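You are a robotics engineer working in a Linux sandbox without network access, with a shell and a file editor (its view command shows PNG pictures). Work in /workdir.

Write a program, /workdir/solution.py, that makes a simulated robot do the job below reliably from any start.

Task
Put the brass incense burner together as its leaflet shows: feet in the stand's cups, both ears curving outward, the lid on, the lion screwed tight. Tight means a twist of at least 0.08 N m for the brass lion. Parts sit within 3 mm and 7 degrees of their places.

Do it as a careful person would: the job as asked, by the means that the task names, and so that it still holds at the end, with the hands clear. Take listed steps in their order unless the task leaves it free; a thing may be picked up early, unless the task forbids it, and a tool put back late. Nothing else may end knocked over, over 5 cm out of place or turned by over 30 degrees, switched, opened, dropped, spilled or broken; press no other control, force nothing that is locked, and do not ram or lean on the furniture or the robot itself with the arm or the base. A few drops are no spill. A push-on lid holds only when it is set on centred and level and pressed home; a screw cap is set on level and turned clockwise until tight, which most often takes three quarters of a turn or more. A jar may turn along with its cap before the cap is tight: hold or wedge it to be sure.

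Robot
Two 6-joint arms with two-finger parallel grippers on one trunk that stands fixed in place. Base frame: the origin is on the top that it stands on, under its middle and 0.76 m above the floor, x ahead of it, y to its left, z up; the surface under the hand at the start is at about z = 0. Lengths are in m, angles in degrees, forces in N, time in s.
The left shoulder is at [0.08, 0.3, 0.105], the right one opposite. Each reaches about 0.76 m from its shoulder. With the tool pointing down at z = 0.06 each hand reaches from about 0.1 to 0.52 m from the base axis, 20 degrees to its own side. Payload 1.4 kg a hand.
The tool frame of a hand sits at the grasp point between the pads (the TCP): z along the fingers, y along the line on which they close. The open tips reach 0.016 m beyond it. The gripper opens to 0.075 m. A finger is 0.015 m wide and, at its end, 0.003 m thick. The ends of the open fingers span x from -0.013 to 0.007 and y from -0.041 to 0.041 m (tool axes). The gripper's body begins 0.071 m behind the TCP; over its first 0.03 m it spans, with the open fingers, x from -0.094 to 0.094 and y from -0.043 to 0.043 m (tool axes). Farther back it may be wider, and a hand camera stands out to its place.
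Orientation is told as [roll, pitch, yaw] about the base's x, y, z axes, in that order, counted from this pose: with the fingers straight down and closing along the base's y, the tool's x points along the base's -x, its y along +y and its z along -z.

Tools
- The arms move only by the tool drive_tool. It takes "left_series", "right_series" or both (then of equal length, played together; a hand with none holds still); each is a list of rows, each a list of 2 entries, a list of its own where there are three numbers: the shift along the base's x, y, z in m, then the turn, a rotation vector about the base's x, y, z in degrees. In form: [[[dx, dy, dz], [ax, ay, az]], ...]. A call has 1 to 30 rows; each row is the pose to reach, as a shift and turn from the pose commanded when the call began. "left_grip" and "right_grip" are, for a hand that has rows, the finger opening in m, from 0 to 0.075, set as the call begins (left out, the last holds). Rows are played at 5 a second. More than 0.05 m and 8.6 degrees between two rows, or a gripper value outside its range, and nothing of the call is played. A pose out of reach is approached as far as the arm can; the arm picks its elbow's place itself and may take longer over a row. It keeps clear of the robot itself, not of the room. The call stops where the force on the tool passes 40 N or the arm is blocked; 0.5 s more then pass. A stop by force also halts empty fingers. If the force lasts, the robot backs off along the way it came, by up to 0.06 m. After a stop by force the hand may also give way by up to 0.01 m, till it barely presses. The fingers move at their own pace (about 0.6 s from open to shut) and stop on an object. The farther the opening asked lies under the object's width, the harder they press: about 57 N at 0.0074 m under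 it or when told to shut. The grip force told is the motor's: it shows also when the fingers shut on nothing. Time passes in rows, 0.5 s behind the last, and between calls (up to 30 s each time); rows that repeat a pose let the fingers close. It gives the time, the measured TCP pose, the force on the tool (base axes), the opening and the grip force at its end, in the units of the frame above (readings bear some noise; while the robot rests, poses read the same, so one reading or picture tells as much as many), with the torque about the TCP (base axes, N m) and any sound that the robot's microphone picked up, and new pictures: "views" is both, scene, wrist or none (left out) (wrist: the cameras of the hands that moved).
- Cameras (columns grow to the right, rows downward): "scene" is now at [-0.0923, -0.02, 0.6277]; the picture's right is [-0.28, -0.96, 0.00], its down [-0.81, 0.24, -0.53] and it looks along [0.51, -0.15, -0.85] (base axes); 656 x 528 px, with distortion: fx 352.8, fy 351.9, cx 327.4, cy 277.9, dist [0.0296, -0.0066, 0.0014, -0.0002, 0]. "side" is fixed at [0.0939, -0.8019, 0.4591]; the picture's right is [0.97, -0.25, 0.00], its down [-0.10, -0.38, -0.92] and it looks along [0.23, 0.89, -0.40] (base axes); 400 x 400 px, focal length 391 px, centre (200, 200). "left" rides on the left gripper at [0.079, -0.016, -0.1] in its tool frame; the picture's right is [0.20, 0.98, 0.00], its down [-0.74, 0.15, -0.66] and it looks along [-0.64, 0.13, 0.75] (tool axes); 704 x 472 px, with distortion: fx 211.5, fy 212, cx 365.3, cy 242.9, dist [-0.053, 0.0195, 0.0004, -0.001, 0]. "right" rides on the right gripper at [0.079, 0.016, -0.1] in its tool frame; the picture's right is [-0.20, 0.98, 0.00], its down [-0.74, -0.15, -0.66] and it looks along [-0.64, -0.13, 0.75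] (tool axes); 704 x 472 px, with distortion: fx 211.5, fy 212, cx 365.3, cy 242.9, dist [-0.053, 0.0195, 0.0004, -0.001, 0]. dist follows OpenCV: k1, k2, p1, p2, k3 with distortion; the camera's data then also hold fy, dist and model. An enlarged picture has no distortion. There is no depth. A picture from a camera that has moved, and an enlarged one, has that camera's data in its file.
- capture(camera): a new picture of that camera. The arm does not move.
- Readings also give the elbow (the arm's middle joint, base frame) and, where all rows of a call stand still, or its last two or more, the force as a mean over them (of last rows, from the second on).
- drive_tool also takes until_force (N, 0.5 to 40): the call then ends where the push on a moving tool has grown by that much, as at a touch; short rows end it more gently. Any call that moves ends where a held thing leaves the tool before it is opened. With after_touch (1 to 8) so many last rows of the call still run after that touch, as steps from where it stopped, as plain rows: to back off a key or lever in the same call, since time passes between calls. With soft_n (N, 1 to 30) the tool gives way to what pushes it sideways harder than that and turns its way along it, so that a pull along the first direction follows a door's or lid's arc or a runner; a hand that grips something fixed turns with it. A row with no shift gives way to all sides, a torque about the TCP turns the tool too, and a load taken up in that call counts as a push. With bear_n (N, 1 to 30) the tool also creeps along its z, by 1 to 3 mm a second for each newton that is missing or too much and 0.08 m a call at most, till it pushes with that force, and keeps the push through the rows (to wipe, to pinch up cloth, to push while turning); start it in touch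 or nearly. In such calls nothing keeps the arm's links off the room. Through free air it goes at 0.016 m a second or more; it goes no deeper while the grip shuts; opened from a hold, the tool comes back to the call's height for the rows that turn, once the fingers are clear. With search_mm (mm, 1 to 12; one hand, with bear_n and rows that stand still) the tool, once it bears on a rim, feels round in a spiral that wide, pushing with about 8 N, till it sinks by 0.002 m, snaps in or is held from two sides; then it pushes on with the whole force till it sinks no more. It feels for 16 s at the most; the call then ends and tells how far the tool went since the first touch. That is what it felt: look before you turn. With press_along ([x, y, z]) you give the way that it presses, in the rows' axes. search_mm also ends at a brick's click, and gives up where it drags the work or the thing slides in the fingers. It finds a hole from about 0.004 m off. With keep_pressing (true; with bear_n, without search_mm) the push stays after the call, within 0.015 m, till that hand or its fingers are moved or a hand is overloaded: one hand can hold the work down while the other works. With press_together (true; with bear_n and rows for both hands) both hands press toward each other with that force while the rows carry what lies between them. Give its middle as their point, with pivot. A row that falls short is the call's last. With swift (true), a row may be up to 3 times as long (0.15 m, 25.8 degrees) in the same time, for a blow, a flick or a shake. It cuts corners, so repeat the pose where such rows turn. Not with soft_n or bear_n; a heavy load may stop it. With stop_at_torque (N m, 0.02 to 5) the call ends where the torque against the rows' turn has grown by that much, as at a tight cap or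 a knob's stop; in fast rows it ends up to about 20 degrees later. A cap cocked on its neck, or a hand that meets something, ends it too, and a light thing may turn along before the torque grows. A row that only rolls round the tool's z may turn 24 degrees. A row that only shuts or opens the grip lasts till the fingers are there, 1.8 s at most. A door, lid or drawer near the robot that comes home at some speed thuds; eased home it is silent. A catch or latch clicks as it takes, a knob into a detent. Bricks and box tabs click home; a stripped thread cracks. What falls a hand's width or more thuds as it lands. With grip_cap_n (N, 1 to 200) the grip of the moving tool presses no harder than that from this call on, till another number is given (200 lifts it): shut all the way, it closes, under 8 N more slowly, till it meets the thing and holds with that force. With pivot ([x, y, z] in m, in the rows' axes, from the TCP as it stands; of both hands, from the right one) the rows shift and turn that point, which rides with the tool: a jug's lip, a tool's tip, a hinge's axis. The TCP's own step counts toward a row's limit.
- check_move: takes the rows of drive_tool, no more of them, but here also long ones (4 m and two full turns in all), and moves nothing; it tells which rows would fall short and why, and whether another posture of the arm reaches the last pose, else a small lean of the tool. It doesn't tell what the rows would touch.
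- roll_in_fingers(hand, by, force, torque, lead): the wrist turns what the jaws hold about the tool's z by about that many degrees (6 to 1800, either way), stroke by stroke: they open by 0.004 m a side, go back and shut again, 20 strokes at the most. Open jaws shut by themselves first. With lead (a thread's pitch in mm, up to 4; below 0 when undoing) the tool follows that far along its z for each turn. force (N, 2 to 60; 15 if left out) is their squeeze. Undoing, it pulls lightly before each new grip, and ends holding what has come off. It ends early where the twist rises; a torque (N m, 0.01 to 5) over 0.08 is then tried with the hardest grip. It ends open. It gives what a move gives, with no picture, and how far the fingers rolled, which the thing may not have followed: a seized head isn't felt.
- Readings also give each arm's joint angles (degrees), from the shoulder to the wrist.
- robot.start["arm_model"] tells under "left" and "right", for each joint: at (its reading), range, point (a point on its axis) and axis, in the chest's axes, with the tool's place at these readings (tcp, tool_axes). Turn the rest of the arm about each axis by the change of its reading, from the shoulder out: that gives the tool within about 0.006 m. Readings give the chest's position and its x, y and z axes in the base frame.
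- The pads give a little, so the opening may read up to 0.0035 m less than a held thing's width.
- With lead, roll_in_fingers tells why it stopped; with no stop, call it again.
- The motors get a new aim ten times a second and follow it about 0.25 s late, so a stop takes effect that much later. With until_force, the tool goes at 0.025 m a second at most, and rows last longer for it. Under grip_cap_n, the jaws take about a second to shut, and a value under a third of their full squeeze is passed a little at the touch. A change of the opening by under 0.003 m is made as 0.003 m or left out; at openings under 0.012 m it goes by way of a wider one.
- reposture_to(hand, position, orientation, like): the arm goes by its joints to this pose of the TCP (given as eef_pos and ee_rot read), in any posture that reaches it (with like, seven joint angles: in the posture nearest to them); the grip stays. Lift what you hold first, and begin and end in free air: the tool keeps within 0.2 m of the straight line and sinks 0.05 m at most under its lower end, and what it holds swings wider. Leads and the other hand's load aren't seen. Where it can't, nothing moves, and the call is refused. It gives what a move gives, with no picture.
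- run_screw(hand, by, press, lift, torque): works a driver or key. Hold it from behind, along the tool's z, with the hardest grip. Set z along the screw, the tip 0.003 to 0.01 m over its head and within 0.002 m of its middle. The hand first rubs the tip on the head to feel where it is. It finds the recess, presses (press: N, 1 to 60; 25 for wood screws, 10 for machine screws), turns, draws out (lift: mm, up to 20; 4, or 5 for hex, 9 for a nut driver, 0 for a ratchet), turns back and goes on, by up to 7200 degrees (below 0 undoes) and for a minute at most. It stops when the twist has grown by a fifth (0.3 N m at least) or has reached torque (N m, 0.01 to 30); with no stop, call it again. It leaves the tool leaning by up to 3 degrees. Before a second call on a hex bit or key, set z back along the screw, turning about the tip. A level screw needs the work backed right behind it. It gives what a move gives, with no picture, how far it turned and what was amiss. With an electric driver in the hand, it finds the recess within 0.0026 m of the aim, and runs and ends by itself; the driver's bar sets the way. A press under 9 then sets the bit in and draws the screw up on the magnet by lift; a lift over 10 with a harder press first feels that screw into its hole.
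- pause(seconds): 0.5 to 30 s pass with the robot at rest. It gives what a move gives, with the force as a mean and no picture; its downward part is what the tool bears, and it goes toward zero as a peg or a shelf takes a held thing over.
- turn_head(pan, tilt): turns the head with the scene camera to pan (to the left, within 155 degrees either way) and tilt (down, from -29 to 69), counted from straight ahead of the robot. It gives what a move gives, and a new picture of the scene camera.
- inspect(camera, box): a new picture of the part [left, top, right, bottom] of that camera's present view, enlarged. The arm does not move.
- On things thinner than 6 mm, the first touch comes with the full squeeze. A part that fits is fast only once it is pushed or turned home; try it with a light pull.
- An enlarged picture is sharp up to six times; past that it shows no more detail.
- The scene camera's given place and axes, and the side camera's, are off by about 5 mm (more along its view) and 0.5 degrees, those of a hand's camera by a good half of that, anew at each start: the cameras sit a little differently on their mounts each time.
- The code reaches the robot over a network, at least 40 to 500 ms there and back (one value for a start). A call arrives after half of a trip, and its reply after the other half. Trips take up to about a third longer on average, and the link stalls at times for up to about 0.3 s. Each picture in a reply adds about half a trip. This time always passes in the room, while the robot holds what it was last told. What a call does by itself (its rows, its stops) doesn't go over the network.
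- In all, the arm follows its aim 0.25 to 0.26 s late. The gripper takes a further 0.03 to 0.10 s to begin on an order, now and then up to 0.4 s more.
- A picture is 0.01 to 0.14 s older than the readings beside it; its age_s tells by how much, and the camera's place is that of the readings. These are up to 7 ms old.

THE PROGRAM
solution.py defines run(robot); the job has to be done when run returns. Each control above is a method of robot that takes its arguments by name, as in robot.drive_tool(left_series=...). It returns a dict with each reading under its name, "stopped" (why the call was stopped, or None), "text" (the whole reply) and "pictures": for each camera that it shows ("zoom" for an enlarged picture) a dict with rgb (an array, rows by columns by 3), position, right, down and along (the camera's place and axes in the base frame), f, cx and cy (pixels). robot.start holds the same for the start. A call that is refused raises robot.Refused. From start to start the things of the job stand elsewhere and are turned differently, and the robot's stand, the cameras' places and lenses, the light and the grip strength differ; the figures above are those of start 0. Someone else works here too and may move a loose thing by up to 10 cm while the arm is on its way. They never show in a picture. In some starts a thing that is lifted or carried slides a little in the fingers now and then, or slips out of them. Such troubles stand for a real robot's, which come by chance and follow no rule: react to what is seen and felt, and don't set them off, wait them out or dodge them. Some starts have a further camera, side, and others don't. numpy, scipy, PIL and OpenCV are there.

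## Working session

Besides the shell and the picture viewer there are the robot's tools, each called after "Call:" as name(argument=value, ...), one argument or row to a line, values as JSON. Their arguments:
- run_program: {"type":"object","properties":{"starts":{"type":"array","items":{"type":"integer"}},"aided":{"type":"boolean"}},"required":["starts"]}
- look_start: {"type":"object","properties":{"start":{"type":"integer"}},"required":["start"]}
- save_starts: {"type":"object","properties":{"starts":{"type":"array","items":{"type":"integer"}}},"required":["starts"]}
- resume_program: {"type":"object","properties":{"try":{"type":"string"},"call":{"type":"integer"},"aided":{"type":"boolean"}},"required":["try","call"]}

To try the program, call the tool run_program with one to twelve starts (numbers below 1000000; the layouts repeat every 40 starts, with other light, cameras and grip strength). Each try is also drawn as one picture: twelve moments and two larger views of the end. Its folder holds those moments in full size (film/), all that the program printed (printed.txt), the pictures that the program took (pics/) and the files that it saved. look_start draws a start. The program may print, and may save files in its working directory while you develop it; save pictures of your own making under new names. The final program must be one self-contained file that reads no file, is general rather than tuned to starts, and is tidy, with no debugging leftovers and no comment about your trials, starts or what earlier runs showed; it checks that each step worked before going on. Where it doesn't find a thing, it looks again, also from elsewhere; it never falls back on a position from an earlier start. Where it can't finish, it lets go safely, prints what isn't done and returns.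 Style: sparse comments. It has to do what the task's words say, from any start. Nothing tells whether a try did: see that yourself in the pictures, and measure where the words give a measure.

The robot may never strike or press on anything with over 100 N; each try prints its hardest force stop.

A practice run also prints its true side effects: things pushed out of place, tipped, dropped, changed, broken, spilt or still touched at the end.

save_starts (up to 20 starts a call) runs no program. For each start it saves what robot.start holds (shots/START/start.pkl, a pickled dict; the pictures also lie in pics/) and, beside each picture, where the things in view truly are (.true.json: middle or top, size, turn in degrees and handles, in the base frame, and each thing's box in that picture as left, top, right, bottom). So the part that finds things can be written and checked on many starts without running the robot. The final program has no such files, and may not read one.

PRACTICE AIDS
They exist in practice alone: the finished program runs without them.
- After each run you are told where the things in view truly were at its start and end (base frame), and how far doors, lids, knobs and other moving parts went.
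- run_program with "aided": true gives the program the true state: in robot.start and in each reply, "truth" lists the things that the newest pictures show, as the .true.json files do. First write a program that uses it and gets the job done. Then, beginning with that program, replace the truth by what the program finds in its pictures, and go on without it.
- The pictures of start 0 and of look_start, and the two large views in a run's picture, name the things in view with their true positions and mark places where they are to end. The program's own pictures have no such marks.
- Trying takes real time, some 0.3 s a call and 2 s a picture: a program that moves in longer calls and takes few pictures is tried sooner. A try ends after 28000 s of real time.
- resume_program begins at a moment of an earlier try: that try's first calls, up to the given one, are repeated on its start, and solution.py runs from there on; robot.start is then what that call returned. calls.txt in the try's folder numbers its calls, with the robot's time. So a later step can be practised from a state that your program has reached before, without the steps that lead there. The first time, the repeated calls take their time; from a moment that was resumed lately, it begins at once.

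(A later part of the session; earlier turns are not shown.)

```bash
cd /workdir/dev && cat ed.py; cat src/60_plan.py src/65_steps.py
```

```text
def sub(f,a,b,n=1):
    s=open('/workdir/dev/src/'+f).read(); assert s.count(a)>=1,(f,a)
    if n==1: assert s.count(a)==1,(f,a,s.count(a))
    open('/workdir/dev/src/'+f,'w').write(s.replace(a,b))


# ---------------------------------------------------------------- choosing grips

# A grip's fields hold one grip or a whole stack of them.
Grip = collections.namedtuple("Grip", "hand width opening cost")
# A move ends on a seat, or in the other hand with the grip taken, or else on the table.
Move = collections.namedtuple("Move", "cost arm grip target seat taken", defaults=(None, None))
NO_WAY = np.inf, 0, 0, 0
# How far the fingers may point up a part's own axis: as a rule, and at the most.
STEEPNESS = {"bowl": (-0.6, 0.45), "lid": (-0.4, 0.8), "lion": (0.2, 0.6), "ear": (0.8, 0.8)}


def pinches(kind):
    """Where a part can be pinched: spot, closing axis, width, opening, how far up the pads it goes, cost."""
    if kind == "ear":
        flats = ((0, 9, 0), (1.1, 25, 7.4), (5.1, 40, 23.5), (13.2, 52.5, 42))
        return ([((18, 0, 58), EY, 30, 50, 7, 0), ((20.5, 0, 56.8), EY, 30, 50, 10.5, 0.6), ((0, 0, 9), EY, 18, 40, 9, 1)]
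                + [((x, 0, z), rot(EY * lean * DEG) @ EX, 11, 36, 10, 1) for x, z, lean in flats])
    rings = {"bowl": [(98.5, 58, 75, 7, 0)], "lid": [(38, 21.6, 44, 8.5, 0), (7.5, 68, 75, 10, 4)],
             "lion": [(9.5, 23, 56, 10, 0.8), (4, 23, 56, 7.5, 0), (4, 23, 36, 10, 1.5)]}
    found = [((0, 0, height), rot(EZ * turn * DEG) @ EX, *rest)
             for height, *rest in rings[kind] for turn in range(0, 180, 12)]
    if kind == "lion":
        found += [((0, -5, 23.5), (0, -0.02, 1), 47, 64, 9, 2), ((0, 0, 31), EY, 41, 58, 9, 4), ((0, -6, 35.5), EX, 24, 40, 8, 3)]
    return found


@functools.cache
def grips_of(kind):
    """The poses, in a part's frame, at which the fingers shut on it at a pinch and nowhere else."""
    cloud, found = thinned(SHAPES[kind].cloud, SHAPES[kind].radius / 18), []
    for spot, axis, width, opening, depth, cost in pinches(kind):
        for y, tilt in itertools.product((unit(axis), -unit(axis)), range(-180, 180, 8)):
            z = rot(y * tilt * DEG) @ unit(y * y[2] - EZ)
            usual, steepest = STEEPNESS[kind]
            if z[2] > steepest:
                continue
            axes = np.c_[np.cross(y, z), y, z]
            hand = pose((spot - axes @ [1, 0, depth]) * MM, axes)
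            x, side, deep = apply(inv(hand), cloud).T / MM
            far, inner, _ = finger_section(deep)
            jut = np.where((deep < 16) & (x < 6.3) & (x > far), np.abs(side) - inner - width / 2, 0).max()
            if jut < {"ear": 3 if width == 11 else 1.3, "lion": 1.9}.get(kind, 1.3) and deep.min() > -50:
                odd = 5 * (z[2] > usual) + 3 * (kind == "bowl" and axes[2, 0] > 0.25)
                found.append((hand, width * MM, opening * MM, cost + odd + max(jut - 1.3, 0)))
    return Grip(*map(np.array, zip(*found)))


def some(grips, index):
    return Grip(*(field[index] for field in grips))


def nearest_grip(kind, hand):
    hands = grips_of(kind).hand
    return int(np.argmin(np.linalg.norm(apply(hands, PAD + 0.02 * np.eye(3)) - apply(hand, PAD + 0.02 * np.eye(3)),
                                        axis=2).sum(1)))


class Stage:
    """Poses of a part, and what it costs each arm to take it up or set it down there with each grip."""

    def __init__(self, arms, part, grips, poses, bodies, costs=0, lift=0.5):
        self.arms, self.part, self.grips, self.bodies, self.lift = arms, part, grips, bodies, lift
        self.poses, self.checked = np.array(poses), set()
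        self.costs = np.full((len(arms), len(poses), len(grips.hand)), np.inf)
        k, n = np.nonzero(self.poses[:, 2, :3] @ grips.hand[:, :3, 2].T < 0.2)
        hands = self.poses[k] @ grips.hand[n]
        ways = [hands, backed(hands, APPROACH, lift), shifted(hands, HOVER * EZ)][:3 if lift else 2]
        for a, arm in enumerate(arms):
            self.costs[a, k, n] = np.max([arm.strain(arm.rough_joints(T)) for T in ways], 0)
        self.costs += np.reshape(costs, (-1, 1))

    def check(self, k):
        """Adds the cost of coming near things at one of the poses."""
        self.checked.add(k)
        itself = [Body(self.poses[k], self.part.shape)]
        for a, arm in enumerate(self.arms):
            n = np.flatnonzero(np.isfinite(self.costs[a, k]))
            hands, openings = self.poses[k] @ self.grips.hand[n], self.grips.opening[n]
            spare = np.full(len(n), 0.015)
            for back, up in ((0, 0), (0.015, 0), (0.035, 0), (APPROACH, 0), (0, HOVER if self.lift else 0)):
                live = spare > 0.002
                T = shifted(backed(hands[live], back, self.lift), up * EZ)
                centres = arm.bulk(np.nan_to_num(arm.chain.ik(T)), T, openings[live])
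                gaps = [spare[live], distance(self.bodies, centres, arm.radii, 0.02) - 0.1 * (back + up),
                        (centres[..., 2] - arm.radii + 0.01 * (arm.radii < 0.003) * (centres[..., 2] > 0.003)).min(1)]
                if not up:
                    gaps.append(4 * distance(itself, centres, arm.radii, 0.004))
                spare[live] = np.min(gaps, 0)
            self.costs[a, k, n] += np.where(spare > 0.002, (np.maximum(0.012 - spare, 0) / 0.005) ** 2, np.inf)


def cheapest(stages):
    """The cheapest way through these stages: its cost, and its first leg's arm, grip and end pose by number."""
    grips = stages[0].grips
    for _ in range(120):
        ahead, choices = np.zeros(len(stages[-1].poses)), []
        for here, there in reversed(list(zip(stages, stages[1:]))):
            arrive = there.costs + ahead[:, None]
            total = np.moveaxis(here.costs + arrive.min(1)[:, None] + grips.cost, 1, 0).reshape(len(here.poses), -1)
            ahead = total.min(1)
            choices.insert(0, (total.argmin(1), arrive.argmin(1)))
        visits, holds = [int(ahead.argmin())], []
        if np.isinf(ahead[visits[0]]):
            break
        for hold, onward in choices:
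            holds.append(divmod(hold[visits[-1]], len(grips.hand)))
            visits.append(int(onward[holds[-1]]))
        unchecked = [(stage, k) for stage, k in zip(stages, visits) if k not in stage.checked]
        if not unchecked:
            return ahead[visits[0]], *holds[0], visits[1]
        Stage.check(*min(unchecked, key=lambda visit: len(visit[0].poses)))
    return NO_WAY


# ---------------------------------------------------------------- planning the assembly

AIR = np.array([pose(place, axes) for place in itertools.product((0.3, 0.21, 0.39), (0, -0.12, 0.12), (0.19, 0.28))
                for axes in Rotation.random(400, int(1000 * sum(place))).as_matrix()])
HANDOVER, SET_DOWN, AWKWARD = 3, 5, 11
# One part's turn: the seats that it may take, where they lie, and the things that are in the way by then.
Step = collections.namedtuple("Step", "part seats goals bodies")


class Planner(Cell):
    """Works out how each part gets to its seat: in one grip, by way of the other hand, or by way of the table."""

    def __init__(self, robot):
        super().__init__(robot)
        self.shunned = {part: np.zeros((2, len(grips_of(part.kind).hand))) for part in self.pieces}

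    def on_the_table(self, places):
        """Which places lie well among the things that stand on the table, and so are safe from its edges."""
        things = [apply(body.T, body.shape.hull) for body in self.obstacles(self.leaflet)]
        walls = ConvexHull(np.vstack([*things, apply(self.leaflet.T, [0.21 * EX, -0.21 * EX])])[:, :2]).equations
        return (places @ walls[:, :2].T + walls[:, 2]).max(1) < -0.03

    def spots(self, part, count=10):
        """Bare places on the table with room round them, well spread."""
        places = self.chart.places[::5, ::5].reshape(-1, 2)
        own = np.linalg.norm(self.chart.places - part.middle[:2], axis=2) < part.shape.radius + 0.01
        bare = cv2.blur((self.chart.bare | own).astype(np.float32), (41, 41))[::5, ::5].ravel() > 0.85
        others = np.vstack([apply(body.T, body.shape.sparse)[:, :2] for body in self.obstacles(part)])
        space = np.minimum(cKDTree(others).query(places)[0] - part.shape.radius,
                           np.linalg.norm(places - self.stand.T[:2, 3], axis=1) - 0.13)
        space[~bare | ~self.on_the_table(places) | (places[:, 0] < 0.13)] = 0
        chosen = []
        while len(chosen) < count and space.max() > 0.015:
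            chosen.append((places[space.argmax()], space.max()))
            space[np.linalg.norm(places - chosen[-1][0], axis=1) < 0.06] = 0
        return chosen

    def stage(self, part, poses, bodies, costs=0):
        stage = Stage(self.arms, part, grips_of(part.kind), poses, bodies, costs)
        stage.costs += self.shunned[part][:, None]
        return stage

    def shun(self, part, move):
        """Makes grips like one that has failed dearer."""
        alike = np.einsum("nij,ij->n", grips_of(part.kind).hand[:, :3, :3], move.grip.hand[:3, :3]) > 2.8
        costs = self.shunned[part][self.arms.index(move.arm)]
        costs[alike] = 2 * costs[alike] + 0.5

    def on_table(self, part, bodies):
        """The stage of being set down on a free spot, or None."""
        rests = RESTS[part.kind][:{"ear": 4, "lion": 3}.get(part.kind, 1 if part.T[2, 2] > 0 else 2)]
        stops = [(resting(part.kind, down, xy, yaw * DEG), SET_DOWN + max(0.05 - space, 0) / 0.02)
                 for xy, space in self.spots(part) for down in rests for yaw in range(0, 360, 24)]
        if stops:
            return self.stage(part, [T for T, _ in stops], bodies, [cost / 2 for _, cost in stops])

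    def at_start(self, part, bodies):
        """The stage of being taken up, or of being in a hand already."""
        stage, arm = self.stage(part, [part.T], bodies), self.holder(part)
        if arm:
            stage.checked.add(0)
            stage.costs[:] = np.inf
            stage.costs[self.arms.index(arm), 0, nearest_grip(part.kind, inv(arm.hold))] = 0
        return stage

    def passing(self):
        """What it costs to pass an ear between the hands, for each grip of the left and each grip of the right."""
        grips, (left, right) = grips_of("ear"), self.arms
        low = apply(grips.hand, PAD[None])[:, 0, 2] < 0.032
        hands = np.stack([backed(grips.hand, way, 0) for way in (0, 0.04)], 1)
        ours, theirs = (arm.gripper(hands, grips.opening[:, None])[:, :, ::2] for arm in self.arms)
        radii = left.balls[::2, 3]
        crowding, reach = np.full((2, len(low), len(low)), np.inf)
        for n in range(len(low)):
            m = np.flatnonzero(grips.width > 0.025 if low[n] else low & (grips.width[n] > 0.025))
            gap = apart(theirs[m], radii, ours[n], np.tile(radii, 2)).min(1)
            crowding[n, m] = np.where(gap > 0.01, np.maximum(0.022 - gap, 0) / 0.006, np.inf)
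        for poses in np.split(AIR, 18):
            costs = Stage(self.arms, self.ears[0], grips, poses, [], poses[:, 2, 3], 0).costs
            for n, column in enumerate(costs[0].T):
                k = np.isfinite(column)
                reach[n] = np.minimum(reach[n], (column[k, None] + costs[1, k]).min(0, initial=np.inf))
        return HANDOVER + np.array([reach + crowding, (reach + crowding).T])

    def at_goal(self, step):
        """The stage of being seated, at once (direct) or, for an ear, after passing from hand to hand."""
        stage = self.stage(step.part, step.goals, step.bodies)
        stage.direct = stage.costs
        if step.part.kind == "ear":
            stage.check(0)
            for _ in range(2):
                stage.passed = self.passing + (stage.costs[::-1] + stage.grips.cost)
                stage.costs = np.minimum(stage.direct, stage.passed.min(2)[:, None])
        return stage

    def meeting(self, part, a, n, m):
        """A pose in the air at which arm a can pass a part from grip n to the other arm's grip m, or None."""
        grips = some(grips_of(part.kind), [m, n] if a else [n, m])
        air = Stage(self.arms, part, grips, AIR, self.obstacles(part), AIR[:, 2, 3], 0)
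        for _ in range(150):
            total = air.costs[0, :, 0] + air.costs[1, :, 1]
            k = total.argmin()
            if np.isinf(total[k]):
                break
            if k not in air.checked:
                air.check(k)
                continue
            postures = [arm.joints_for(AIR[k] @ hand) for arm, hand in zip(self.arms, grips.hand)]
            if all(arm.chain.room(q) > 2 * DEG for arm, q in zip(self.arms, postures)):
                bulks = [arm.bulk(q, AIR[k] @ hand, OPEN) for arm, q, hand in zip(self.arms, postures, grips.hand)]
                radii, links = self.arms[0].radii, slice(-len(LINK_BALLS), None)
                if min(apart(one[links], radii[links], two, radii) for one, two in (bulks, bulks[::-1])) > 0.02:
                    return AIR[k]
            air.costs[0, k] = np.inf

    def estimate(self, step, detour=np.inf):
        """The cost of a step, given a flat price for going by way of the table."""
        end = self.at_goal(step)
        cost = np.inf if step.part.T is None else cheapest([self.at_start(step.part, step.bodies), end])[0]
        return min(cost, detour + min(end.direct.min(), detour))

    def straight(self, step):
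        """The best move toward a part's seat that does not set it down, or None."""
        start, end = self.at_start(step.part, step.bodies), self.at_goal(step)
        for _ in range(20):
            cost, a, n, k = cheapest([start, end])
            move = Move(cost, self.arms[a], some(start.grips, n), step.goals[k], step.seats[k])
            if np.isinf(cost) or end.costs[a, k, n] == end.direct[a, k, n]:
                return move if np.isfinite(cost) else None
            m = end.passed[a, n].argmin()
            place = self.meeting(step.part, a, n, m)
            if place is not None:
                return move._replace(target=place, seat=None, taken=some(start.grips, m))
            end.passed[a, n, m] = np.inf
            end.costs[a, k, n] = min(end.direct[a, k, n], end.passed[a, n].min())

    def detour(self, step):
        """The best move that sets a part down where it is easier to seat from when its turn comes, or None."""
        start = self.at_start(step.part, self.obstacles(step.part))
        table, end = self.on_table(step.part, [*start.bodies, *step.bodies]), self.at_goal(step)
        for stages in ([start, table, end], [start, table, table, end]) if table else ():
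            cost, a, n, k = cheapest(stages)
            if np.isfinite(cost):
                return Move(cost, self.arms[a], some(start.grips, n), table.poses[k])

    def rehearse(self, order):
        """The steps of seating parts in this order, given as pairs of a part and its seats."""
        then, steps = {}, []
        for part, seats in order:
            carrier = then.get(self.carrier_of(part), self.carrier_of(part))
            bodies = [*self.obstacles(part, *then), *then.values()]
            steps.append(Step(part, seats, [carrier.T @ seat for seat in seats], bodies))
            then[part] = Body(steps[-1].goals[0], part.shape)
        return steps

    def schedule(self):
        """The steps that are left, with the bowl turned and the ears shared out in the easiest way."""
        def urgency(ear):
            return self.loose(ear), ear.T is None

        ears = sorted((ear for ear in self.ears if not ear.home), key=urgency)
        turns = list(itertools.permutations(ears)) if len(set(map(urgency, ears))) == 1 else [ears]
        sockets = [seat for seat in SEATS["ear"] if not any(ear.home and ear.seat is seat for ear in self.ears)]
        bowls = [[]] if self.bowl.home else [[(self.bowl, [seat])] for seat in SEATS["bowl"]]
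        options = [bowl + [(ear, [seat]) for ear, seat in zip(turn, seats)]
                   for bowl in bowls for turn in turns for seats in itertools.permutations(sockets)]
        best = min(options, key=lambda order: len(options) > 1 and sum(
            self.estimate(step, 14) for step in self.rehearse(order)))
        return self.rehearse(best + [(part, SEATS[part.kind]) for part in (self.lid, self.lion) if not part.home])

    def choose(self, steps):
        """The next part to move and how, if there is a way. One that the growing burner would shut in goes first."""
        due, *later = steps
        for step in steps:
            arm = self.holder(step.part)
            if arm and arm.misses > 2:
                return step.part, self.put_away(step.part)
            if arm and step is not due:
                return step.part, self.detour(step) or self.put_away(step.part)
        for step in later if self.loose(due.part) else []:
            part = step.part
            if part.sure and part.detours < 2 and np.linalg.norm(part.middle[:2] - self.stand.T[:2, 3]) < 0.2:
                cost = self.estimate(step)
                move = self.detour(step) if cost > AWKWARD else None
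                if move and move.cost < cost:
                    return part, move
        moves = [self.straight(due)]
        if due.part.detours < 6 and (not moves[0] or moves[0].cost > AWKWARD):
            moves.append(self.detour(due))
        if not any(moves):
            return self.make_room(due.part)
        return due.part, min(filter(None, moves), key=first)

    def put_away(self, part):
        """The best move that sets a part down on any free spot, if need be just as it hangs in the hand."""
        start, arm = self.at_start(part, self.obstacles(part)), self.holder(part)
        table = self.on_table(part, start.bodies)
        cost, a, n, k = cheapest([start, table]) if table else NO_WAY
        if np.isfinite(cost):
            return Move(cost, self.arms[a], some(start.grips, n), table.poses[k])
        for xy, _ in self.spots(part) if arm else []:
            q = arm.eased(heading_pose([*xy, 0.08], arm.bearing(xy), 15 * DEG))
            if not np.isnan(q).any():
                centres, radii = arm.volume([q], OPEN)
                lowest = (centres[0, :, 2] - radii).min()
                return Move(0, arm, arm.grip, shifted(arm.true(q) @ arm.hold, (0.005 - lowest) * EZ))

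    def make_room(self, part):
        """For a part that cannot get to its seat: moves a loose neighbour away, or else the part itself."""
        others = [p for p in self.pieces if p is not part and p.sure and self.loose(p) and not p.detours
                  and np.linalg.norm(p.middle - part.middle) < 0.14 and not self.holder(part)]
        for mover in [*sorted(others, key=lambda p: np.linalg.norm(p.middle - part.middle)), part]:
            if move := self.put_away(mover):
                return mover, move
        return part, None

    def righting(self):
        """A move that takes the toppled bowl by the neck and lifts it till it hangs, or None."""
        bowl = self.bowl
        start = self.at_start(bowl, self.obstacles(bowl))
        start.check(0)
        hands = bowl.T @ start.grips.hand
        slopes = np.abs(hands[:, 2, 1])
        costs = np.where(slopes < 0.55, start.costs[:, 0] + 15 * slopes, np.inf)
        hanging = [*apply(bowl.T, 0.035 * EZ)[:2], apply(bowl.T, bowl.shape.hull)[:, 2].min() + 0.125]
        for a, n in sorted(np.argwhere(np.isfinite(costs)), key=lambda index: costs[tuple(index)]):
            for angle in sorted(range(-48, 49, 12), key=abs):
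                T = pivoted(hands[n], angle * DEG)
                T = shifted(T, hanging - apply(T, PAD))
                if T[2, 2] < -0.65 and np.isfinite(self.arms[a].strain(self.arms[a].joints_for(T))):
                    return Move(costs[a, n], self.arms[a], some(start.grips, n), T)

    def shoving(self, part):
        """The best way to push a part toward open table with the shut fingertips: arm, pose of the hand and push."""
        bodies, cloud, options = self.obstacles(part), apply(part.T, part.shape.sparse), []
        itself, cramped = [Body(part.T, part.shape)], distance(bodies, cloud[None], 0, 0.06)[0]
        for way in (rot(EZ * turn * DEG) @ EX for turn in range(0, 360, 20)):
            space = distance(bodies, cloud + np.multiply.outer([0.015, 0.03, 0.05], way)[:, None], 0, 0.06)
            end = part.middle + 0.05 * way
            if space.min() < min(cramped, 0.004) or not self.on_the_table(end[None, :2])[0]:
                continue
            tip = [*(part.middle + way * (((cloud - part.middle) @ way).min() - 0.012))[:2], 0.008]
            appeal = 100 * space[-1] - 20 * np.linalg.norm(end[:2] - [0.27, np.sign(end[1]) * 0.15])
            for arm in self.arms:
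                hands = np.array([heading_pose(tip, arm.bearing(tip) + swing * DEG, tilt * DEG) @ turned(roll)
                                  @ pose(-FINGERTIP) for swing in range(-80, 81, 20) for tilt in range(5, 66, 15)
                                  for roll in (-60, 0, 60)])
                ways = np.stack([backed(hands, APPROACH), backed(hands, 0.025), hands,
                                 shifted(hands, 0.03 * way), shifted(hands, 0.06 * way)], 1)
                strain = arm.strain(arm.chain.ik(ways)).max(1)
                ways, strain = ways[np.isfinite(strain)], strain[np.isfinite(strain)]
                if len(ways):
                    centres = arm.bulk(arm.chain.ik(ways), ways, 0.002)
                    spare = np.min([distance(bodies, centres, arm.radii, 0.012).min(1),
                                    distance(itself, centres[:, :3], arm.radii, 0.012).min(1),
                                    (centres[..., 2] - arm.radii).min((1, 2)) + 0.004], 0)
                    scores = np.where(spare > 0.003, appeal - strain + 300 * spare, -np.inf)
                    options.append((scores.max(), arm, ways[scores.argmax(), 2], 0.06 * way))
        score, *shove = max(options, key=first, default=[-np.inf])
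        if np.isinf(score):
            raise Trouble(f"there is no way to move the {part.kind}")
        return shove
```

```bash
cd /workdir/dev && grep -n -B12 -A22 "missed the lion" ../runs/038_start63/log.txt | cut -c1-210; cat src/25_parts.py
```

```text
75- 410  look 34 l ok x1 bowl:0.66/0.53 stand:0.56/0.43 ear:0.91/0.93 ear:0.93/0.82 lid:0.70/0.56 hand [-0.4 -0.5 -0.1 -0.   0.1 -0.1] subj [0.1 0.1 0.1 0. ] hold [-0.1 -0.   0.2  0.  -0.1 -0.1] 0.5s
76- 410   align [-0.3 -0.4 -0.7 -0.2  0.3 -0.1]
77- 421  look 35 l ok x1 bowl:0.62/0.51 stand:0.56/0.46 ear:0.86/0.92 ear:0.89/0.84 lid:0.65/0.56 hand [ 0.7  0.2 -0.1  0.  -0.   0.1] subj [-0.1 -0.   0.2  0. ] hold [ 0.2  0.  -0.1  0.   0.5  0.1] 0.6s
78- 421   lower True [ 0.7 -0.4 -0.2 -0.2  0.3 -0. ]
79- 429  look 36 l ok x1 lid:0.66/0.79 stand:0.58/0.44 bowl:0.62/0.38 ear:0.92/0.61 ear:0.88/0.84 hand [-0.1 -0.1 -0.  -0.2  0.1  0. ] subj [ 0.   0.2 -0.   0. ] 0.5s
80- 429   sit lid True [ 0.2  0.4  0.  -0.2 -0.1 -0. ]
81- 436 overview 0.4s stand [218.4  80.3  17.2] d[  0.  -0. -10.] bowl [217.8  80.2  78.6] d[  0.   0. -10.] lid [218.7  79.7 149.2] d[  0.  -0. -10.] block [480.2  -1.5  13.8] d[  0.   0. -10.] ear [230.6 151.
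82- 436 checkpoint 05 call 227
83- 436 MOVE lion 9.0 r w41 z32 t28>28 1s
84- 449  look 37 r ok x1 lion:0.71/0.71 hand [ 3.5  1.1 -1.7  0.  -0.9 -0.3] subj [0.2 0.1 0.1 1.5] 0.2s
85- 453  look 38 r ok x1 lion:0.68/0.72 hand [ 0.1 -0.5 -0.3 -0.1 -0.2 -0.1] subj [ 0.   0.  -0.   0.1] 0.2s
86- 460    shut right 35.5 21.9
87: 460 TROUBLE the fingers missed the lion @ grasp<g<pick<advance<g
88- 460 withdraw
89- 481 overview 0.5s stand [218.4  80.3  17.2] d[  0.  -0. -10.] bowl [217.8  80.2  78.6] d[  0.   0. -10.] lid [218.7  79.7 149.2] d[  0.  -0. -10.] block [480.2  -1.5  13.8] d[  0.   0. -10.] ear [230.6 151.
90- 481 checkpoint 06 call 248
91- 481 MOVE lion 7.7 l w23 z11 t-36>-35 1s
92- 490  look 39 l ok x1 lion:0.63/0.70 hand [ 2.6 -0.2 -0.2 -0.6 -1.  -0.1] subj [-0.1 -0.2  0.  -0.5] 0.1s
93- 494  look 40 l ok x1 lion:0.64/0.68 hand [ 0.8  0.5  0.6 -0.2 -0.6 -0.2] subj [ 0.  -0.  -0.1 -0.5] 0.2s
94- 507    shut left 22.9 21.3
95- 507   grasp lion gap 22.9 of 23.0
96- 511  look 41 l ok x1 lion:0.69/0.60 hand [-0.4 -0.6 -0.2 -0.1 -0.   0. ] subj [-2.6  0.8 30.9  0.6] hold [ 0.   0.4  1.2 -0.  -0.9 -1. ] 0.2s
97- 511 seat left
98- 540    carried gap 22.9
99- 540  look 42 l ok x1 lid:0.77/0.00 stand:0.73/-1.00 bowl:0.69/0.00 ear:0.90/-1.00 ear:0.88/0.48 lion:0.68/0.28 hand [ 1.5  1.8  0.1 -0.3 -0.4  1.1] subj [ 0.5 -0.   1.   0.3] hold [-0.1 -0.2  0.   0.2 -0.1 
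100- 546  look 43 l ok x1 lid:0.66/0.00 stand:0.76/-1.00 bowl:0.64/0.00 ear:0.87/-1.00 ear:0.84/0.53 lion:0.68/0.50 hand [ 0.4  0.  -0.3  0.2 -0.   0. ] subj [-0.  -0.1 -0.  -0. ] hold [ 0.1 -0.1 -0.2  0.1 -0.1
101- 546   align [0.1 0.1 0.2 0.3 0.2 0.2]
102- 558  look 44 l ok x1 lid:0.49/0.00 stand:0.77/0.00 bowl:0.58/0.00 ear:0.86/-1.00 ear:0.86/0.58 lion:0.66/0.51 hand [-0.3 -0.4 -0.1 -0.1  0.  -0.1] subj [-0.4 -0.5 -1.5  0.1] hold [-0.1 -0.1  0.2  0.3 -0.9 
103- 558   lower True [ 2.   0.5  0.5 -0.7 -0.9  1. ]
104- 566  look 45 l ok x1 lion:0.67/0.52 stand:0.71/-1.00 bowl:0.49/0.02 ear:0.86/-1.00 ear:0.78/0.59 lid:0.70/0.00 hand [ 0.3  0.7  0.1 -0.  -0.1  0.3] subj [-3.9  0.3  0.4  0.1] 0.7s
105- 586 overview 0.5s stand [218.4  80.3  17.2] d[  0.  -0. -10.] bowl [217.6  80.2  78.7] d[  0.   0. -10.] lid [217.7  79.6 148.8] d[ -0.  -0. -10.] block [480.2  -1.5  13.8] d[  0.   0. -10.] ear [230.1 151
106- 586 checkpoint 07 call 290
107- 586 enter left t30 -123..18
108- 600  look 46 l ok x1 lid:0.72/0.77 lion:0.65/0.47 bowl:0.60/0.51 ear:0.78/0.89 ear:0.92/0.84 hand [-0.5 -0.7  0.9 -0.2 -0.  -0.2] subj [ 0.2  0.1  0.2 -0. ] 0.6s
109- 600   lion head -51 yaw 92.5 vents 6.2 gap 3.32 sup 0.65 true 92.0 -4.0 1.0s


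# ---------------------------------------------------------------- the parts

FEET = np.array([[38 * np.cos(a), 38 * np.sin(a), 0] for a in np.radians([30, 150, 270])])
SOCKET_OUT, SOCKET_TOP, TENON = 57, 78.3, 17
NECK_TOP, KNOB_TOP, STUD_TOP = 104.2, 42.8, 50


def stand_shape():
    spool = [(0, 0), (63.7, 0), (63.7, 7.2), (56, 9.5), (47, 14), (49.8, 16.6), (61, 21.4), (60.6, 25.8),
             (59.6, 26.4), (0, 26.4)]
    cup = [(0, 26), (12, 26.39), (12, 34.4), (8.2, 34.4), (8.2, 26.5), (0, 26.5)]
    return Shape([lathe(spool)] + [lathe(cup, at, sides=24) for at in FEET])


def bowl_shape():
    belly = [(0, 30), (14, 30), (28.4, 33.9), (39.3, 41.2), (45.4, 49.8), (47.2, 58), (47.3, 68.5), (42.1, 77.1),
             (35.5, 83.3), (29, 88.3), (29, NECK_TOP), (26, NECK_TOP), (26, 60), (0, 60)]
    leg = [(0, 0), (4.2, 0), (6.4, 1.7), (7.4, 9), (6, 17.7), (6.8, 22.4), (9.9, 34), (4.2, 45.3), (0, 45.3)]
    socket = [(51.8, 7.3, 9.3), (SOCKET_TOP, 7.3, 9.3), (SOCKET_TOP, 5.4, 7.4), (75.5, 4.3, 6.3), (58, 4.3, 6.3)]
    return Shape([lathe(belly)] + [lathe(leg, at, sides=16) for at in FEET]
                 + [capped([oblong(x, 0, *ring) for ring in socket]) for x in (SOCKET_OUT, -SOCKET_OUT)])


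def lid_shape():
    dome = [(0, 0), (23.4, 0), (25, 6.8), (33.8, 6.8), (34, 8.3), (30.7, 15.6), (26.2, 20.6), (21.3, 25),
            (15.7, 27.4), (10.8, 29), (10.8, KNOB_TOP), (0, KNOB_TOP)]
    stud = [(0, 42.3), (2.8, KNOB_TOP), (2.8, 49), (2.1, STUD_TOP), (0, STUD_TOP)]
    return Shape([lathe(dome), lathe(stud, sides=16)])


def ear_shape():
    """Origin at the shoulder, tenon down, curving toward x."""
    tenon = [(-TENON, 2.6, 4.7), (2.2 - TENON, 4, 6), (0, 4, 6), (0, 5.5, 9)]
    blade = [(5.5, 17, -5.5, 17, 9), (7.7, 33, -3.5, 33.3, 11), (13.8, 46, 2.6, 48.1, 13),
             (23.6, 55.4, 12.6, 60.5, 15), (33.6, 57.9, 22.6, 65.9, 13)]
    rings = [oblong(0, 0, *ring) for ring in tenon]
    rings += [[[xi, -w, zi], [xi, w, zi], [xo, w, zo], [xo, -w, zo]] for xi, zi, xo, zo, w in blade]
    return Shape([capped(rings)], crease=8)


def lion_shape():
    """Origin under the base, facing -y."""
    stacks = [lathe([(0, 5), (3.1, 5), (3.1, 0), (12, 0), (12, 11), (0, 11)], sides=32),
              egg([0, 2.5, 20.8], [9.3, 14, 10.3], 9, 24), egg([0, -7.5, 35.7], [11, 10.4, 9.9], 0, 24),
              egg([0, -16.8, 32.1], [6.1, 3.5, 4.4], 0, 16),
              rod([0, 12.6, 25.9], [0, 16.2, 29.6], 3.2, 4.3), rod([0, 16.2, 29.6], [0, 12, 39], 4.3, 1.9)]
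    stacks += [rod([x, -9.1, 10.5], [x, -9.1, 25.1], 2.9) for x in (-6, 6)]
    stacks += [egg([10.4 * np.sin(a), -2.7, 35.1 + 10.4 * np.cos(a)], 1.9, 0, 10)
               for a in np.arange(-4, 5) * 31.7 * DEG]
    return Shape(stacks, crease=50)


def block_shape():
    return Shape([box(0, 0, 0, 12, 70, 35)] + [box(x, 0, 11.9, 28, 16.5, 16.5) for x in (-35, 35)],
                 tone="wood", spacing=2.5)


def leaflet_shape():
    """Origin in the middle of its front edge. The room behind it counts as part of it."""
    return Shape([capped([oblong(0, 225, 0, 210, 225), oblong(0, 293, 265, 210, 157)])], spacing=8)


SHAPES = {"stand": stand_shape(), "bowl": bowl_shape(), "lid": lid_shape(), "ear": ear_shape(),
          "lion": lion_shape(), "block": block_shape(), "leaflet": leaflet_shape()}

# Which of its own directions points down when a part rests on the table, the usual ways first.
UPRIGHT = (0, 0, -1)
RESTS = {"stand": [UPRIGHT], "bowl": [UPRIGHT], "block": [UPRIGHT], "lid": [UPRIGHT, (0.81, 0, 0.59)],
         "ear": [(-0.03, 1, -0.09), (-0.03, -1, -0.09), (0.93, 0, -0.38), (-0.92, 0, 0.38)],
         "lion": [UPRIGHT, (-0.95, 0.3, 0.11), (0.95, 0.3, 0.11), (1, -0.1, 0.1), (-1, -0.1, 0.1), (0, -0.97, -0.25)]}


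def resting(kind, down, xy=(0, 0), yaw=0):
    """The pose of a part that rests on the table with its middle over xy."""
    shape, down = SHAPES[kind], unit(down)
    axes = rot(EZ * yaw) @ rot(unit(np.cross(down, -EZ)) * np.arccos(-down[2]))
    return pose([*(xy - (axes @ shape.middle)[:2]), -(shape.hull @ axes[2]).min()], axes)


# Sections of a finger: z, the x of its sloping edge, and the y of its inner and outer face.
FINGER = np.array([(-60, -79, 2.7, 24.4), (-52.5, -63.3, 2.3, 23.3), (-39.5, -50, 1.7, 18.6), (-23.5, -36, 0.9, 11.5),
                   (-7.5, -22, 0, 5.7), (14.2, -2.2, -1, 2.3)])


def finger_section(z):
    return [np.interp(z, FINGER[:, 0], column) for column in FINGER.T[1:]]


def fingers_shape(gap):
    """Both fingers in the hand's frame, gap millimetres apart."""
    rings = np.array([[[6.3, gap / 2 + inner, z], [6.3, gap / 2 + outer, z], [far, gap / 2 + outer, z],
                       [far, gap / 2 + inner, z]] for z, far, inner, outer in FINGER])
    return Shape([capped(rings), capped(rings[:, ::-1] * [1, -1, 1])], crease=50, tone="dark", spacing=4)


PALM = Shape([box(-43, 0, -87, -61, 50, 50), rod([-44, 0, -200], [-44, 0, -87], 32)], tone="dark")
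```

```bash
cd /workdir/runs && grep -H "grasp lion" 0[23]*/log.txt | awk '{print $NF}' | sort | uniq -c; grep -H -A4 "grasp lion.* of \(41\|47\|24\)" 0[23]*/log.txt | cut -c1-200 | head -40
```

```text
     43 23.0
      7 24.0
024_start1/log.txt: 449   grasp lion gap 21.6 of 24.0
024_start1/log.txt- 453  look 44 l ok x1 lion:0.57/0.67 hand [-0.1 -0.4  0.1 -0.   0.  -0.1] subj [-0.6  1.2 35.5 -0.5] hold [-0.2  0.2 -1.1  1.8  1.5 -1.3] 0.2s
024_start1/log.txt- 453 seat left
024_start1/log.txt- 453    STOPPED stopped in row 27 (left hand): the held thing left the tool; the commanded pose is now the measured one
024_start1/log.txt- 462 TROUBLE the left arm was stopped: None @ play<play<follow<travel<seat
--
024_start1/log.txt: 501   grasp lion gap 22.1 of 24.0
024_start1/log.txt- 505  look 47 r ok x1 lion:0.53/0.48 hand [ 0.1  0.4 -0.1 -0.1 -0.1  0. ] subj [ 1.4  3.7 41.  -0.9] hold [ 1.4 -0.   1.  -2.3 -1.   0.2] 0.2s
024_start1/log.txt- 505 seat right
024_start1/log.txt- 518 TROUBLE the lid is not where it was expected @ look<look<watch<align<g
024_start1/log.txt- 518  look 48 r FAIL x2 lid:0.71/0.76 stand:-1.00/0.72 bowl:0.34/0.59 ear:0.67/0.81 ear:0.48/0.76 lion:-1.00/-1.00 hand [ 0.2  0.3  0.9  0.3  0.1 -0.2] subj [0. 0. 0. 0.] hold [0. 0
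--
024_start14/log.txt:  98   grasp lion gap 22.3 of 24.0
024_start14/log.txt- 102  look 7 r ok x1 lion:0.59/0.47 hand [ 0.2  0.1  0.1  0.  -0.  -0. ] subj [-1.6 -1.1 38.3 -1.2] hold [ 0.5 -0.3 -1.2  0.4  0.8  1.4] 0.1s
024_start14/log.txt- 102 put_down right
024_start14/log.txt- 109  look 8 r ok x1 lion:0.60/0.70 hand [ 0.8 -0.5  1.1  0.2 -0.3  0.1] subj [118.4 162.3   6.8 -10.6] hold [-0.   0.  -0.1  0.1 -0.4 -0.3] 0.1s
024_start14/log.txt- 114  look 9 r ok x1 lion:0.59/0.68 hand [-0.2  0.2  0.7  0.2 -0.2  0.1] subj [ -0.    1.4 -29.1  -0.5] hold [-0.  -0.  -0.   0.1 -0.1 -0. ] 0.2s
--
024_start14/log.txt: 579   grasp lion gap 22.6 of 24.0
024_start14/log.txt- 583  look 44 r ok x1 lion:0.63/0.69 hand [ 0.8 -0.5  0.4 -0.  -0.2 -0. ] subj [ 2.1 -1.2 42.3  0.6] hold [-0.  -0.5 -0.1 -0.1  0.5 -0.6] 0.2s
024_start14/log.txt- 583 put_down right
024_start14/log.txt- 591  look 45 r ok x1 lion:0.63/0.70 hand [-0.7  0.1 -0.4  0.   0.1 -0. ] subj [ -33.3 -222.9   -4.   -23.8] hold [ 0.   0.  -0.2 -0.1 -0.3  0.1] 0.2s
024_start14/log.txt- 596  look 46 r ok x1 lion:0.66/0.68 hand [-0.2  0.1 -0.   0.1  0.  -0. ] subj [  1.1   0.9 -26.1   0.2] hold [ 0.   0.  -0.1  0.  -0.2  0.2] 0.2s
--
024_start14/log.txt: 638   grasp lion gap 22.9 of 24.0
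024_start14/log.txt- 642  look 49 r ok x1 lion:0.59/0.73 hand [ 0.  -0.2 -0.  -0.  -0.  -0. ] subj [-0.9  0.3 39.5 -0.2] hold [ 0.3 -0.5 -1.   0.2 -0.3  0.4] 0.2s
024_start14/log.txt- 642 seat right
024_start14/log.txt- 650  look 50 r ok x1 lid:0.72/0.74 stand:0.34/0.59 bowl:0.55/0.61 ear:0.75/0.79 ear:0.80/0.86 lion:0.76/-1.00 hand [-0.5  0.1  0.7 -0.1 -0.2  0.3] subj [ 0.2  0.1  0.  -0.1] hold 
024_start14/log.txt- 663  look 51 r ok x1 lid:0.67/0.76 stand:-1.00/0.60 bowl:0.62/0.61 ear:0.87/0.82 ear:0.68/0.87 lion:0.54/-1.00 hand [-0.2 -0.1  0.  -0.1 -0.   0. ] subj [ 0.1 -0.1 -0.2  0.1] hold
--
025_start1/log.txt: 447   grasp lion gap 21.6 of 24.0
025_start1/log.txt- 450  look 3 l ok x1 lion:0.59/0.50 hand [-0.4 -0.5  0.1 -0.1  0.1 -0.2] subj [-1.6  0.4 34.  -0.5] hold [-0.3  0.2 -0.2  1.6  0.4 -1.2] 0.2s
025_start1/log.txt- 450 seat left
025_start1/log.txt- 450    STOPPED stopped in row 27 (left hand): the held thing left the tool; the commanded pose is now the measured one
025_start1/log.txt- 461 TROUBLE stopped in row 27 (left hand): the held thing left the tool; the commanded pose is now the measured one @ play<play<follow<travel<g
--
025_start1/log.txt: 509   grasp lion gap 21.8 of 24.0
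025_start1/log.txt- 512  look 6 r ok x1 lion:0.73/-1.00 hand [ 0. -0.  0. -0. -0.  0.] subj [-0.5 -1.8 40.5 -1.7] hold [-1.   0.1  0.5  1.5 -0.2  1.9] 0.1s
025_start1/log.txt- 512 seat right
025_start1/log.txt- 526    carried gap 21.8
```

```bash
cd /workdir/dev && cat src/50_table.py
```

```text
# ---------------------------------------------------------------- what is where

TURN_STEP = {"bowl": 15, "block": 12, "ear": 12, "lion": 20, "stand": 360, "lid": 360}
WORK_AREA = np.array(list(itertools.product(np.linspace(0.05, 0.62, 8), np.linspace(-0.38, 0.32, 8), (0, 0.1))))
WELL_SEEN = 0.42


def turned(degrees):
    return pose(axes=rot(EZ * degrees * DEG))


SEATS = {"bowl": [pose([0, 0, 26.5 * MM]) @ turned(yaw) for yaw in (0, 120, 240)],
         "ear": [turned(yaw) @ pose([SOCKET_OUT * MM, 0, SOCKET_TOP * MM]) for yaw in (0, 180)],
         "lid": [pose([0, 0, (NECK_TOP - 6.8) * MM]) @ turned(yaw) for yaw in range(0, 360, 30)],
         "lion": [pose([0, 0, (KNOB_TOP + 3) * MM]) @ turned(yaw) for yaw in range(0, 360, 10)]}


class Part(Body):
    """A thing of the job. It rests on the table, is held, or is seated on a carrier."""

    def __init__(self, kind):
        super().__init__(None, SHAPES[kind])
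        self.kind, self.carrier, self.seat = kind, None, None
        self.sure, self.astray, self.home, self.support, self.detours = False, False, False, 0, 0
        self.last_place = np.array([0.33, 0, 0])

    @property
    def middle(self):
        return apply(self.T, self.shape.middle)

    def play(self):
        """How far it may lie off its seat."""
        return doubt(0.5, 1, 2, 3) if self.kind == "ear" else doubt(0.7, 1, 0.7, 0.1 if self.kind == "lid" else 2)

    def sit(self):
        """Judges from the last fit whether it sits in its place on its carrier."""
        relative = inv(self.carrier.T) @ self.T
        seats = SEATS[self.kind]
        if self.kind in ("lid", "lion"):
            height = relative[2, 3] if self.kind == "lion" else seats[0][2, 3]
            seats = [pose([0, 0, min(height, seats[0][2, 3] + 0.5 * MM)], rot(EZ * yaw_of(relative)))]
        seat = min(seats, key=lambda s: np.abs(s - relative).sum())
        miss = offset(relative, seat)
        self.home = np.hypot(*miss[:2]) < 2.5 * MM and abs(miss[2]) < 2 * MM and np.linalg.norm(miss[3:]) < 6 * DEG
        self.seat = seat if self.home else relative
        return self.home

    def unseat(self):
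        self.carrier, self.seat, self.home = None, None, False

    def suppose(self, T, xy=2, yaw=2):
        """Expects it to rest about there."""
        level = self.kind != "ear" and T[2, 2] > (0.99 if self.kind == "lion" else 0.999)
        yaw = 0.1 if level and self.kind == "lid" else yaw
        if level and self.carrier is None:
            T = pose([*T[:2, 3], 0], rot(EZ * yaw_of(T)))
        if self.carrier:
            self.expect(T, doubt(xy + 3, 3, 3, yaw + 3))
        else:
            self.expect(T, doubt(xy, 0.3, 0.15, yaw) if level else doubt(xy, 0.6 * xy, 1.5 * yaw, yaw) if self.astray else doubt(xy, 1.2, 3, yaw))


class Table:
    """The parts, as the cameras find them."""

    def __init__(self, robot):
        self.robot = robot
        self.arms = [Arm(robot, side) for side in ("left", "right")]
        picture = robot.start["pictures"]["scene"]
        self.head = Body(camera_pose(picture), None, doubt(0.1, 8, 0.6, 0.01))
        self.camera = View(picture, self.head)
        self.parts = [Part(kind) for kind in ("stand", "bowl", "lid", "block", "ear", "ear", "lion")]
        self.stand, self.bowl, self.lid, self.block, *self.ears, self.lion = self.parts
        self.pieces = [self.bowl, *self.ears, self.lid, self.lion]
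        self.leaflet, self.chart = None, None

    def carrier_of(self, part):
        return {"bowl": self.stand, "lion": self.lid}.get(part.kind, self.bowl)

    def open_seats(self, part):
        """The seats that a part can be in as things stand."""
        carrier = self.carrier_of(part)
        taken = [other.seat for other in self.pieces if other is not part and other.home]
        ready = part in self.pieces and (carrier.sure if carrier is self.stand else carrier.home)
        return [seat for seat in SEATS[part.kind] if not any(seat is other for other in taken)] if ready else []

    def nearest_seat(self, part, T):
        """The open seat that is nearest to a pose, and the step from there to the pose."""
        seats = [(seat, offset(T, self.carrier_of(part).T @ seat)) for seat in self.open_seats(part)]
        return min(seats, key=lambda s: np.linalg.norm(s[1] * [1, 1, 1, 0.05, 0.05, 0.05]), default=(None, np.ones(6)))

    def holder(self, part):
        return next((arm for arm in self.arms if arm.held is part), None)

    def loose(self, part):
        return part.carrier is None and not self.holder(part)

    def placed(self):
        return [part for part in self.parts if part.T is not None]

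    def burner(self):
        return [self.stand, *(part for part in self.pieces if part.carrier)]

    def in_sight(self, view, part):
        blockers = [*self.placed(), *self.screens()]
        return len(view.contour(part, blockers)[0]) > max(0.5 * len(view.contour(part, [part])[0]), 40)

    def screens(self):
        return [screen for arm in self.arms for screen in arm.screens()]

    def links(self, parts):
        return [(part, part.carrier, part.seat, part.play()) for part in parts if part.carrier in parts]

    def fit_burner(self, view, T, blockers):
        """Fits the stand with all that sits on it, starting from a pose of the stand."""
        parts = self.burner()
        for part in parts:
            part.suppose(part.carrier.T @ part.seat if part.carrier else T, 5, 6)
        support = fit([view], parts, parts, blockers, (5, 2.5, 1.2), self.links(parts))
        for part in parts:
            part.support = support.get((view, part), 0)
        return np.mean([part.support for part in parts[:2] if part is self.stand or part.home])

    def candidates(self, chart, part):
        if part is self.stand and self.bowl.carrier:
            cloud = np.vstack([apply(inv(part.T) @ member.T, member.shape.cloud) for member in self.burner()])
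            whole = types.SimpleNamespace(cloud=cloud, middle=cloud.mean(0), tone="brass")
            return [T for _, T in chart.search(whole, [turned(yaw) for yaw in range(0, 360, 15)], 6)]
        poses = [resting(part.kind, down, yaw=yaw * DEG) for down in RESTS[part.kind]
                 for yaw in range(0, 360, TURN_STEP[part.kind] if down == UPRIGHT else min(TURN_STEP[part.kind], 20))]
        found = [T for _, T in chart.search(part.shape, poses, 8 if len(RESTS[part.kind]) > 2 else 3)]
        if part is self.stand:
            return [T @ turned(yaw) for T in found[:2] for yaw in range(0, 120, 12)]
        if part.kind == "ear" and self.block.T is not None:
            found += [self.block.T @ pose([x, 0, 0.028]) @ turned(yaw) for x in (-0.035, 0.035) for yaw in (90, -90)]
        return found

    def tumbled(self, view, chart, part, screens):
        """Poses in which a part that has fallen may lie, also leaning on or on top of something."""
        shape, supports = part.shape, [body for body in self.placed() if body.sure]
        poses = [resting(part.kind, down, yaw=yaw * DEG) for down in directions(50) for yaw in range(0, 360, 30)]
        for _, T in chart.search(shape, poses, 14):
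            part.expect(chart.tip(shape, T)[1], doubt(6, 6, 12, 12))
            fit([view], [part], [part], screens, (8, 4, 2))
            for height in np.arange(0, 0.04, 0.002):
                T = chart.at_height(shape, part.T, height)
                if all(body.shape.depth(apply(inv(body.T) @ T, shape.sparse)) < 2 * MM for body in supports):
                    yield T
                    break

    def find_seated(self, view, part, blockers):
        """Tells whether a missing part lies in one of its seats after all."""
        carrier, before, results = self.carrier_of(part), part.T, []
        for seat in self.open_seats(part)[::{"lid": 12, "lion": 3}.get(part.kind, 1)]:
            part.expect(carrier.T @ seat, doubt(2, 2, 3, 10))
            results.append((fit([view], [part], [part], blockers, (3, 2, 1.2)).get((view, part), 0), part.T))
        support, part.T = max([(0.5, before), *results], key=first)
        if support > 0.5:
            part.carrier = carrier
            part.sit()
        return support > 0.5

    def judge(self, view, chart, part, T, blockers):
        """Fits a part from this pose on. Returns how well edges and colours bear it out."""
        if part is self.stand:
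            support = self.fit_burner(view, T, blockers)
            return support, 1 if self.bowl.carrier else chart.match(part.shape, part.T, 0)[0]
        part.suppose(T, 5, 8)
        support = fit([view], [part], [part], blockers, (5, 2.5, 1.2)).get((view, part), 0)
        return support, chart.match(part.shape, part.T, 0)[0]

    def find(self, view, wanted):
        """Confirms or searches the wanted parts in one view. Those that it finds become sure."""
        chart, screens = Chart(view), self.screens()
        chart.cover_leaflet(self.leaflet)

        def blockers():
            return screens + [p for p in self.placed() if p.sure]

        def accept(part):
            for member in self.burner() if part is self.stand else [part]:
                member.sure = True
                if member is not self.block:
                    chart.cover(member)

        def good(support, colour, least=WELL_SEEN):
            return support > least and colour > 0.35 and support + colour > 1.05

        for part in self.placed():
            if part not in wanted and part.carrier is None:
                accept(part)
        for part in wanted:
            before = [(p, p.T) for p in self.placed()]
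            least = 0.55 if part.astray else WELL_SEEN
            if part.T is not None and good(*self.judge(view, chart, part, part.T, blockers()), least):
                accept(part)
            else:
                for p, T in before:
                    p.T = T
        for part in (part for part in wanted if not part.sure):
            if self.find_seated(view, part, blockers()):
                accept(part)
                continue
            before, results = [(p, p.T) for p in self.parts], []
            poses = self.candidates(chart, part) + ([] if part.T is None else [part.T])
            if part.astray and part in self.pieces:
                poses += self.tumbled(view, chart, part, screens)
            for T in poses:
                if all(np.linalg.norm(apply(T, part.shape.middle) - p.middle) > 0.02 for p in self.placed() if p.sure):
                    results.append((self.judge(view, chart, part, T, blockers()), part.T))
            best = max(results, key=lambda r: sum(r[0]), default=None)
            if best and good(*best[0]):
                self.judge(view, chart, part, best[1], blockers())
                accept(part)
            else:
                for p, T in before:
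                    p.T = T
        return chart

    def wide_view(self, name, camera):
        strays = [part.last_place * [1, 1, 0] + AROUND * [0.25, 0.25, 0] for part in self.parts if part.astray]
        box = box_round(camera, np.vstack([WORK_AREA, *strays]))
        return box and View(mosaic(self.robot, name, box, camera.size), camera.body, camera.mount)

    def find_leaflet(self, view):
        """Finds the large parts, corrects the scene camera's pose by them, and finds the leaflet."""
        whole = View(self.robot.capture(camera="scene")["pictures"]["scene"], self.head)
        self.leaflet = Body(leaflet_in(whole), SHAPES["leaflet"])
        self.find(view, self.parts[:3])
        upright = [part for part in self.parts[:3] if part.sure]
        for part in upright:
            part.suppose(part.T, 10, 3)
        fit([view], upright, [*upright, self.head], spans=(3, 1.5, 1.2))
        self.leaflet.T = leaflet_in(whole)

    def overview(self):
        """Goes over the whole table with the scene camera. What is hidden from it keeps its place."""
        for arm in self.arms:
            arm.expect()
        view = self.wide_view("scene", self.camera)
        if self.leaflet is None:
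            self.find_leaflet(view)
        wanted = [part for part in self.parts if self.loose(part) and (not part.sure or self.in_sight(view, part))]
        for part in wanted:
            part.sure = False
        self.chart = self.find(view, wanted)
        if self.stand in wanted and self.stand.sure:
            gone = [part for part in self.burner()[1:] if part.support < 0.25 and self.in_sight(view, part)]
            gone += [part for part in self.burner()[1:] if part.carrier in gone and part not in gone]
            for part in gone:
                part.unseat()
                part.T, part.sure, part.astray = None, False, True
            if gone:
                self.find(view, gone)

    def zoom(self, name, camera, points):
        box = box_round(camera, points, camera.size / 6)
        if box:
            return View(self.robot.inspect(camera=name, box=box)["pictures"]["zoom"], camera.body, camera.mount)

    def measure(self, arm, subjects, focus, grip):
        """Fits hand, load and subjects in the hand's camera and the scene camera. Returns the views if that works."""
        bodies = [*subjects, arm.held] if arm.held else [*subjects]
        points = np.vstack([apply(p.T, p.shape.hull) for p in focus or bodies])
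        points = np.vstack([points + margin for margin in 0.008 * AROUND])
        wrist, scene = self.zoom(arm.side, arm.camera, points), self.zoom("scene", self.camera, points)
        views = [view for view in (wrist, scene) if view]
        blockers, before = [*self.placed(), *self.screens()], [(p, p.T) for p in bodies]
        for attempt in range(2):
            links = self.links(subjects)
            for part, T in before:
                part.suppose(T, 2 + 3 * attempt, 2 + 4 * attempt)
                if not self.loose(part) and not part.carrier:
                    part.expect(T, doubt(100, 100, 50, 50) if part is arm.held else doubt(4, 4, 2, 2))
            if arm.held:
                slack = doubt(0.7, 0.7, 1, 1) if grip is None else grip
                links.append((arm.held, arm.hand, arm.hold, slack + attempt * doubt(3, 3, 8, 8)))
            if wrist and not arm.held and (attempt or not arm.calibrated):
                aim(wrist, subjects, blockers, 3 if arm.calibrated else 8)
            spans = (10, 6, 3, 1.5, 1) if attempt or not arm.calibrated else (5, 2.5, 1.2, 0.8)
            support = fit(views, bodies, [arm.hand, *bodies], blockers, spans, links)
            seen = [max((support.get((view, part), 0) for view in views), default=0)
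                    for part in (bodies[0], arm.held or bodies[0])]
            ties = [support[key] for key in [(scene, arm.held), *((wrist, part) for part in subjects)] if key in support]
            tied = max(ties, default=0) > WELL_SEEN if arm.calibrated else sum(ties) > 0.52 * len(ties)
            if min(seen) > WELL_SEEN and (tied or not subjects):
                arm.learn()
                if arm.held:
                    arm.hold = inv(arm.hand.T) @ arm.held.T
                return views
            arm.hand.T = arm.hand.expected
        for part, T in before:
            part.T = T

    def find_load(self, arm):
        """Searches the hand's camera for a load that has swung or slid in the fingers."""
        part, hand, results = arm.held, arm.hand.T, []
        view = self.zoom(arm.side, arm.camera, apply(hand, PAD) + 1.6 * part.shape.radius * AROUND)
        blockers, sag = self.screens(), hand[:3, 1] * hand[2, 1] - EZ
        for angle, slid in itertools.product(range(-90, 91, 15), (0, 0.008)):
            part.expect(shifted(pivoted(hand, angle * DEG) @ arm.hold, slid * sag), doubt(4, 4, 8, 8))
            results.append((fit([view], [part], [part], blockers, (8, 4, 2, 1)).get((view, part), 0), part.T))
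        support, T = max(results, key=first)
        if support > WELL_SEEN:
            arm.hold = inv(hand) @ T
        arm.expect()
        return support > WELL_SEEN

    def look(self, arm, subjects, focus=None, grip=None):
        """Measures hand, load and subjects against each other.

        focus names the parts to zoom in on; grip is the doubt about a load that has just been gripped."""
        for each in self.arms:
            each.expect()
        hold, views = arm.hold, self.measure(arm, subjects, focus, grip)
        if not views and arm.held and self.find_load(arm):
            views = self.measure(arm, subjects, focus, doubt(1.5, 1.5, 3, 3))
        arm.misses = 0 if views else arm.misses + 1
        if not views:
            part = subjects[0] if subjects else arm.held
            part.astray = self.loose(part)
            part.sure = not part.astray
            raise Trouble(f"the {part.kind} is not where it was expected")
        if arm.held and grip is None and np.linalg.norm(offset(arm.hold, hold)[3:]) > 10 * DEG:
            raise Trouble(f"the {arm.held.kind} has swung in the fingers")
        return views
```

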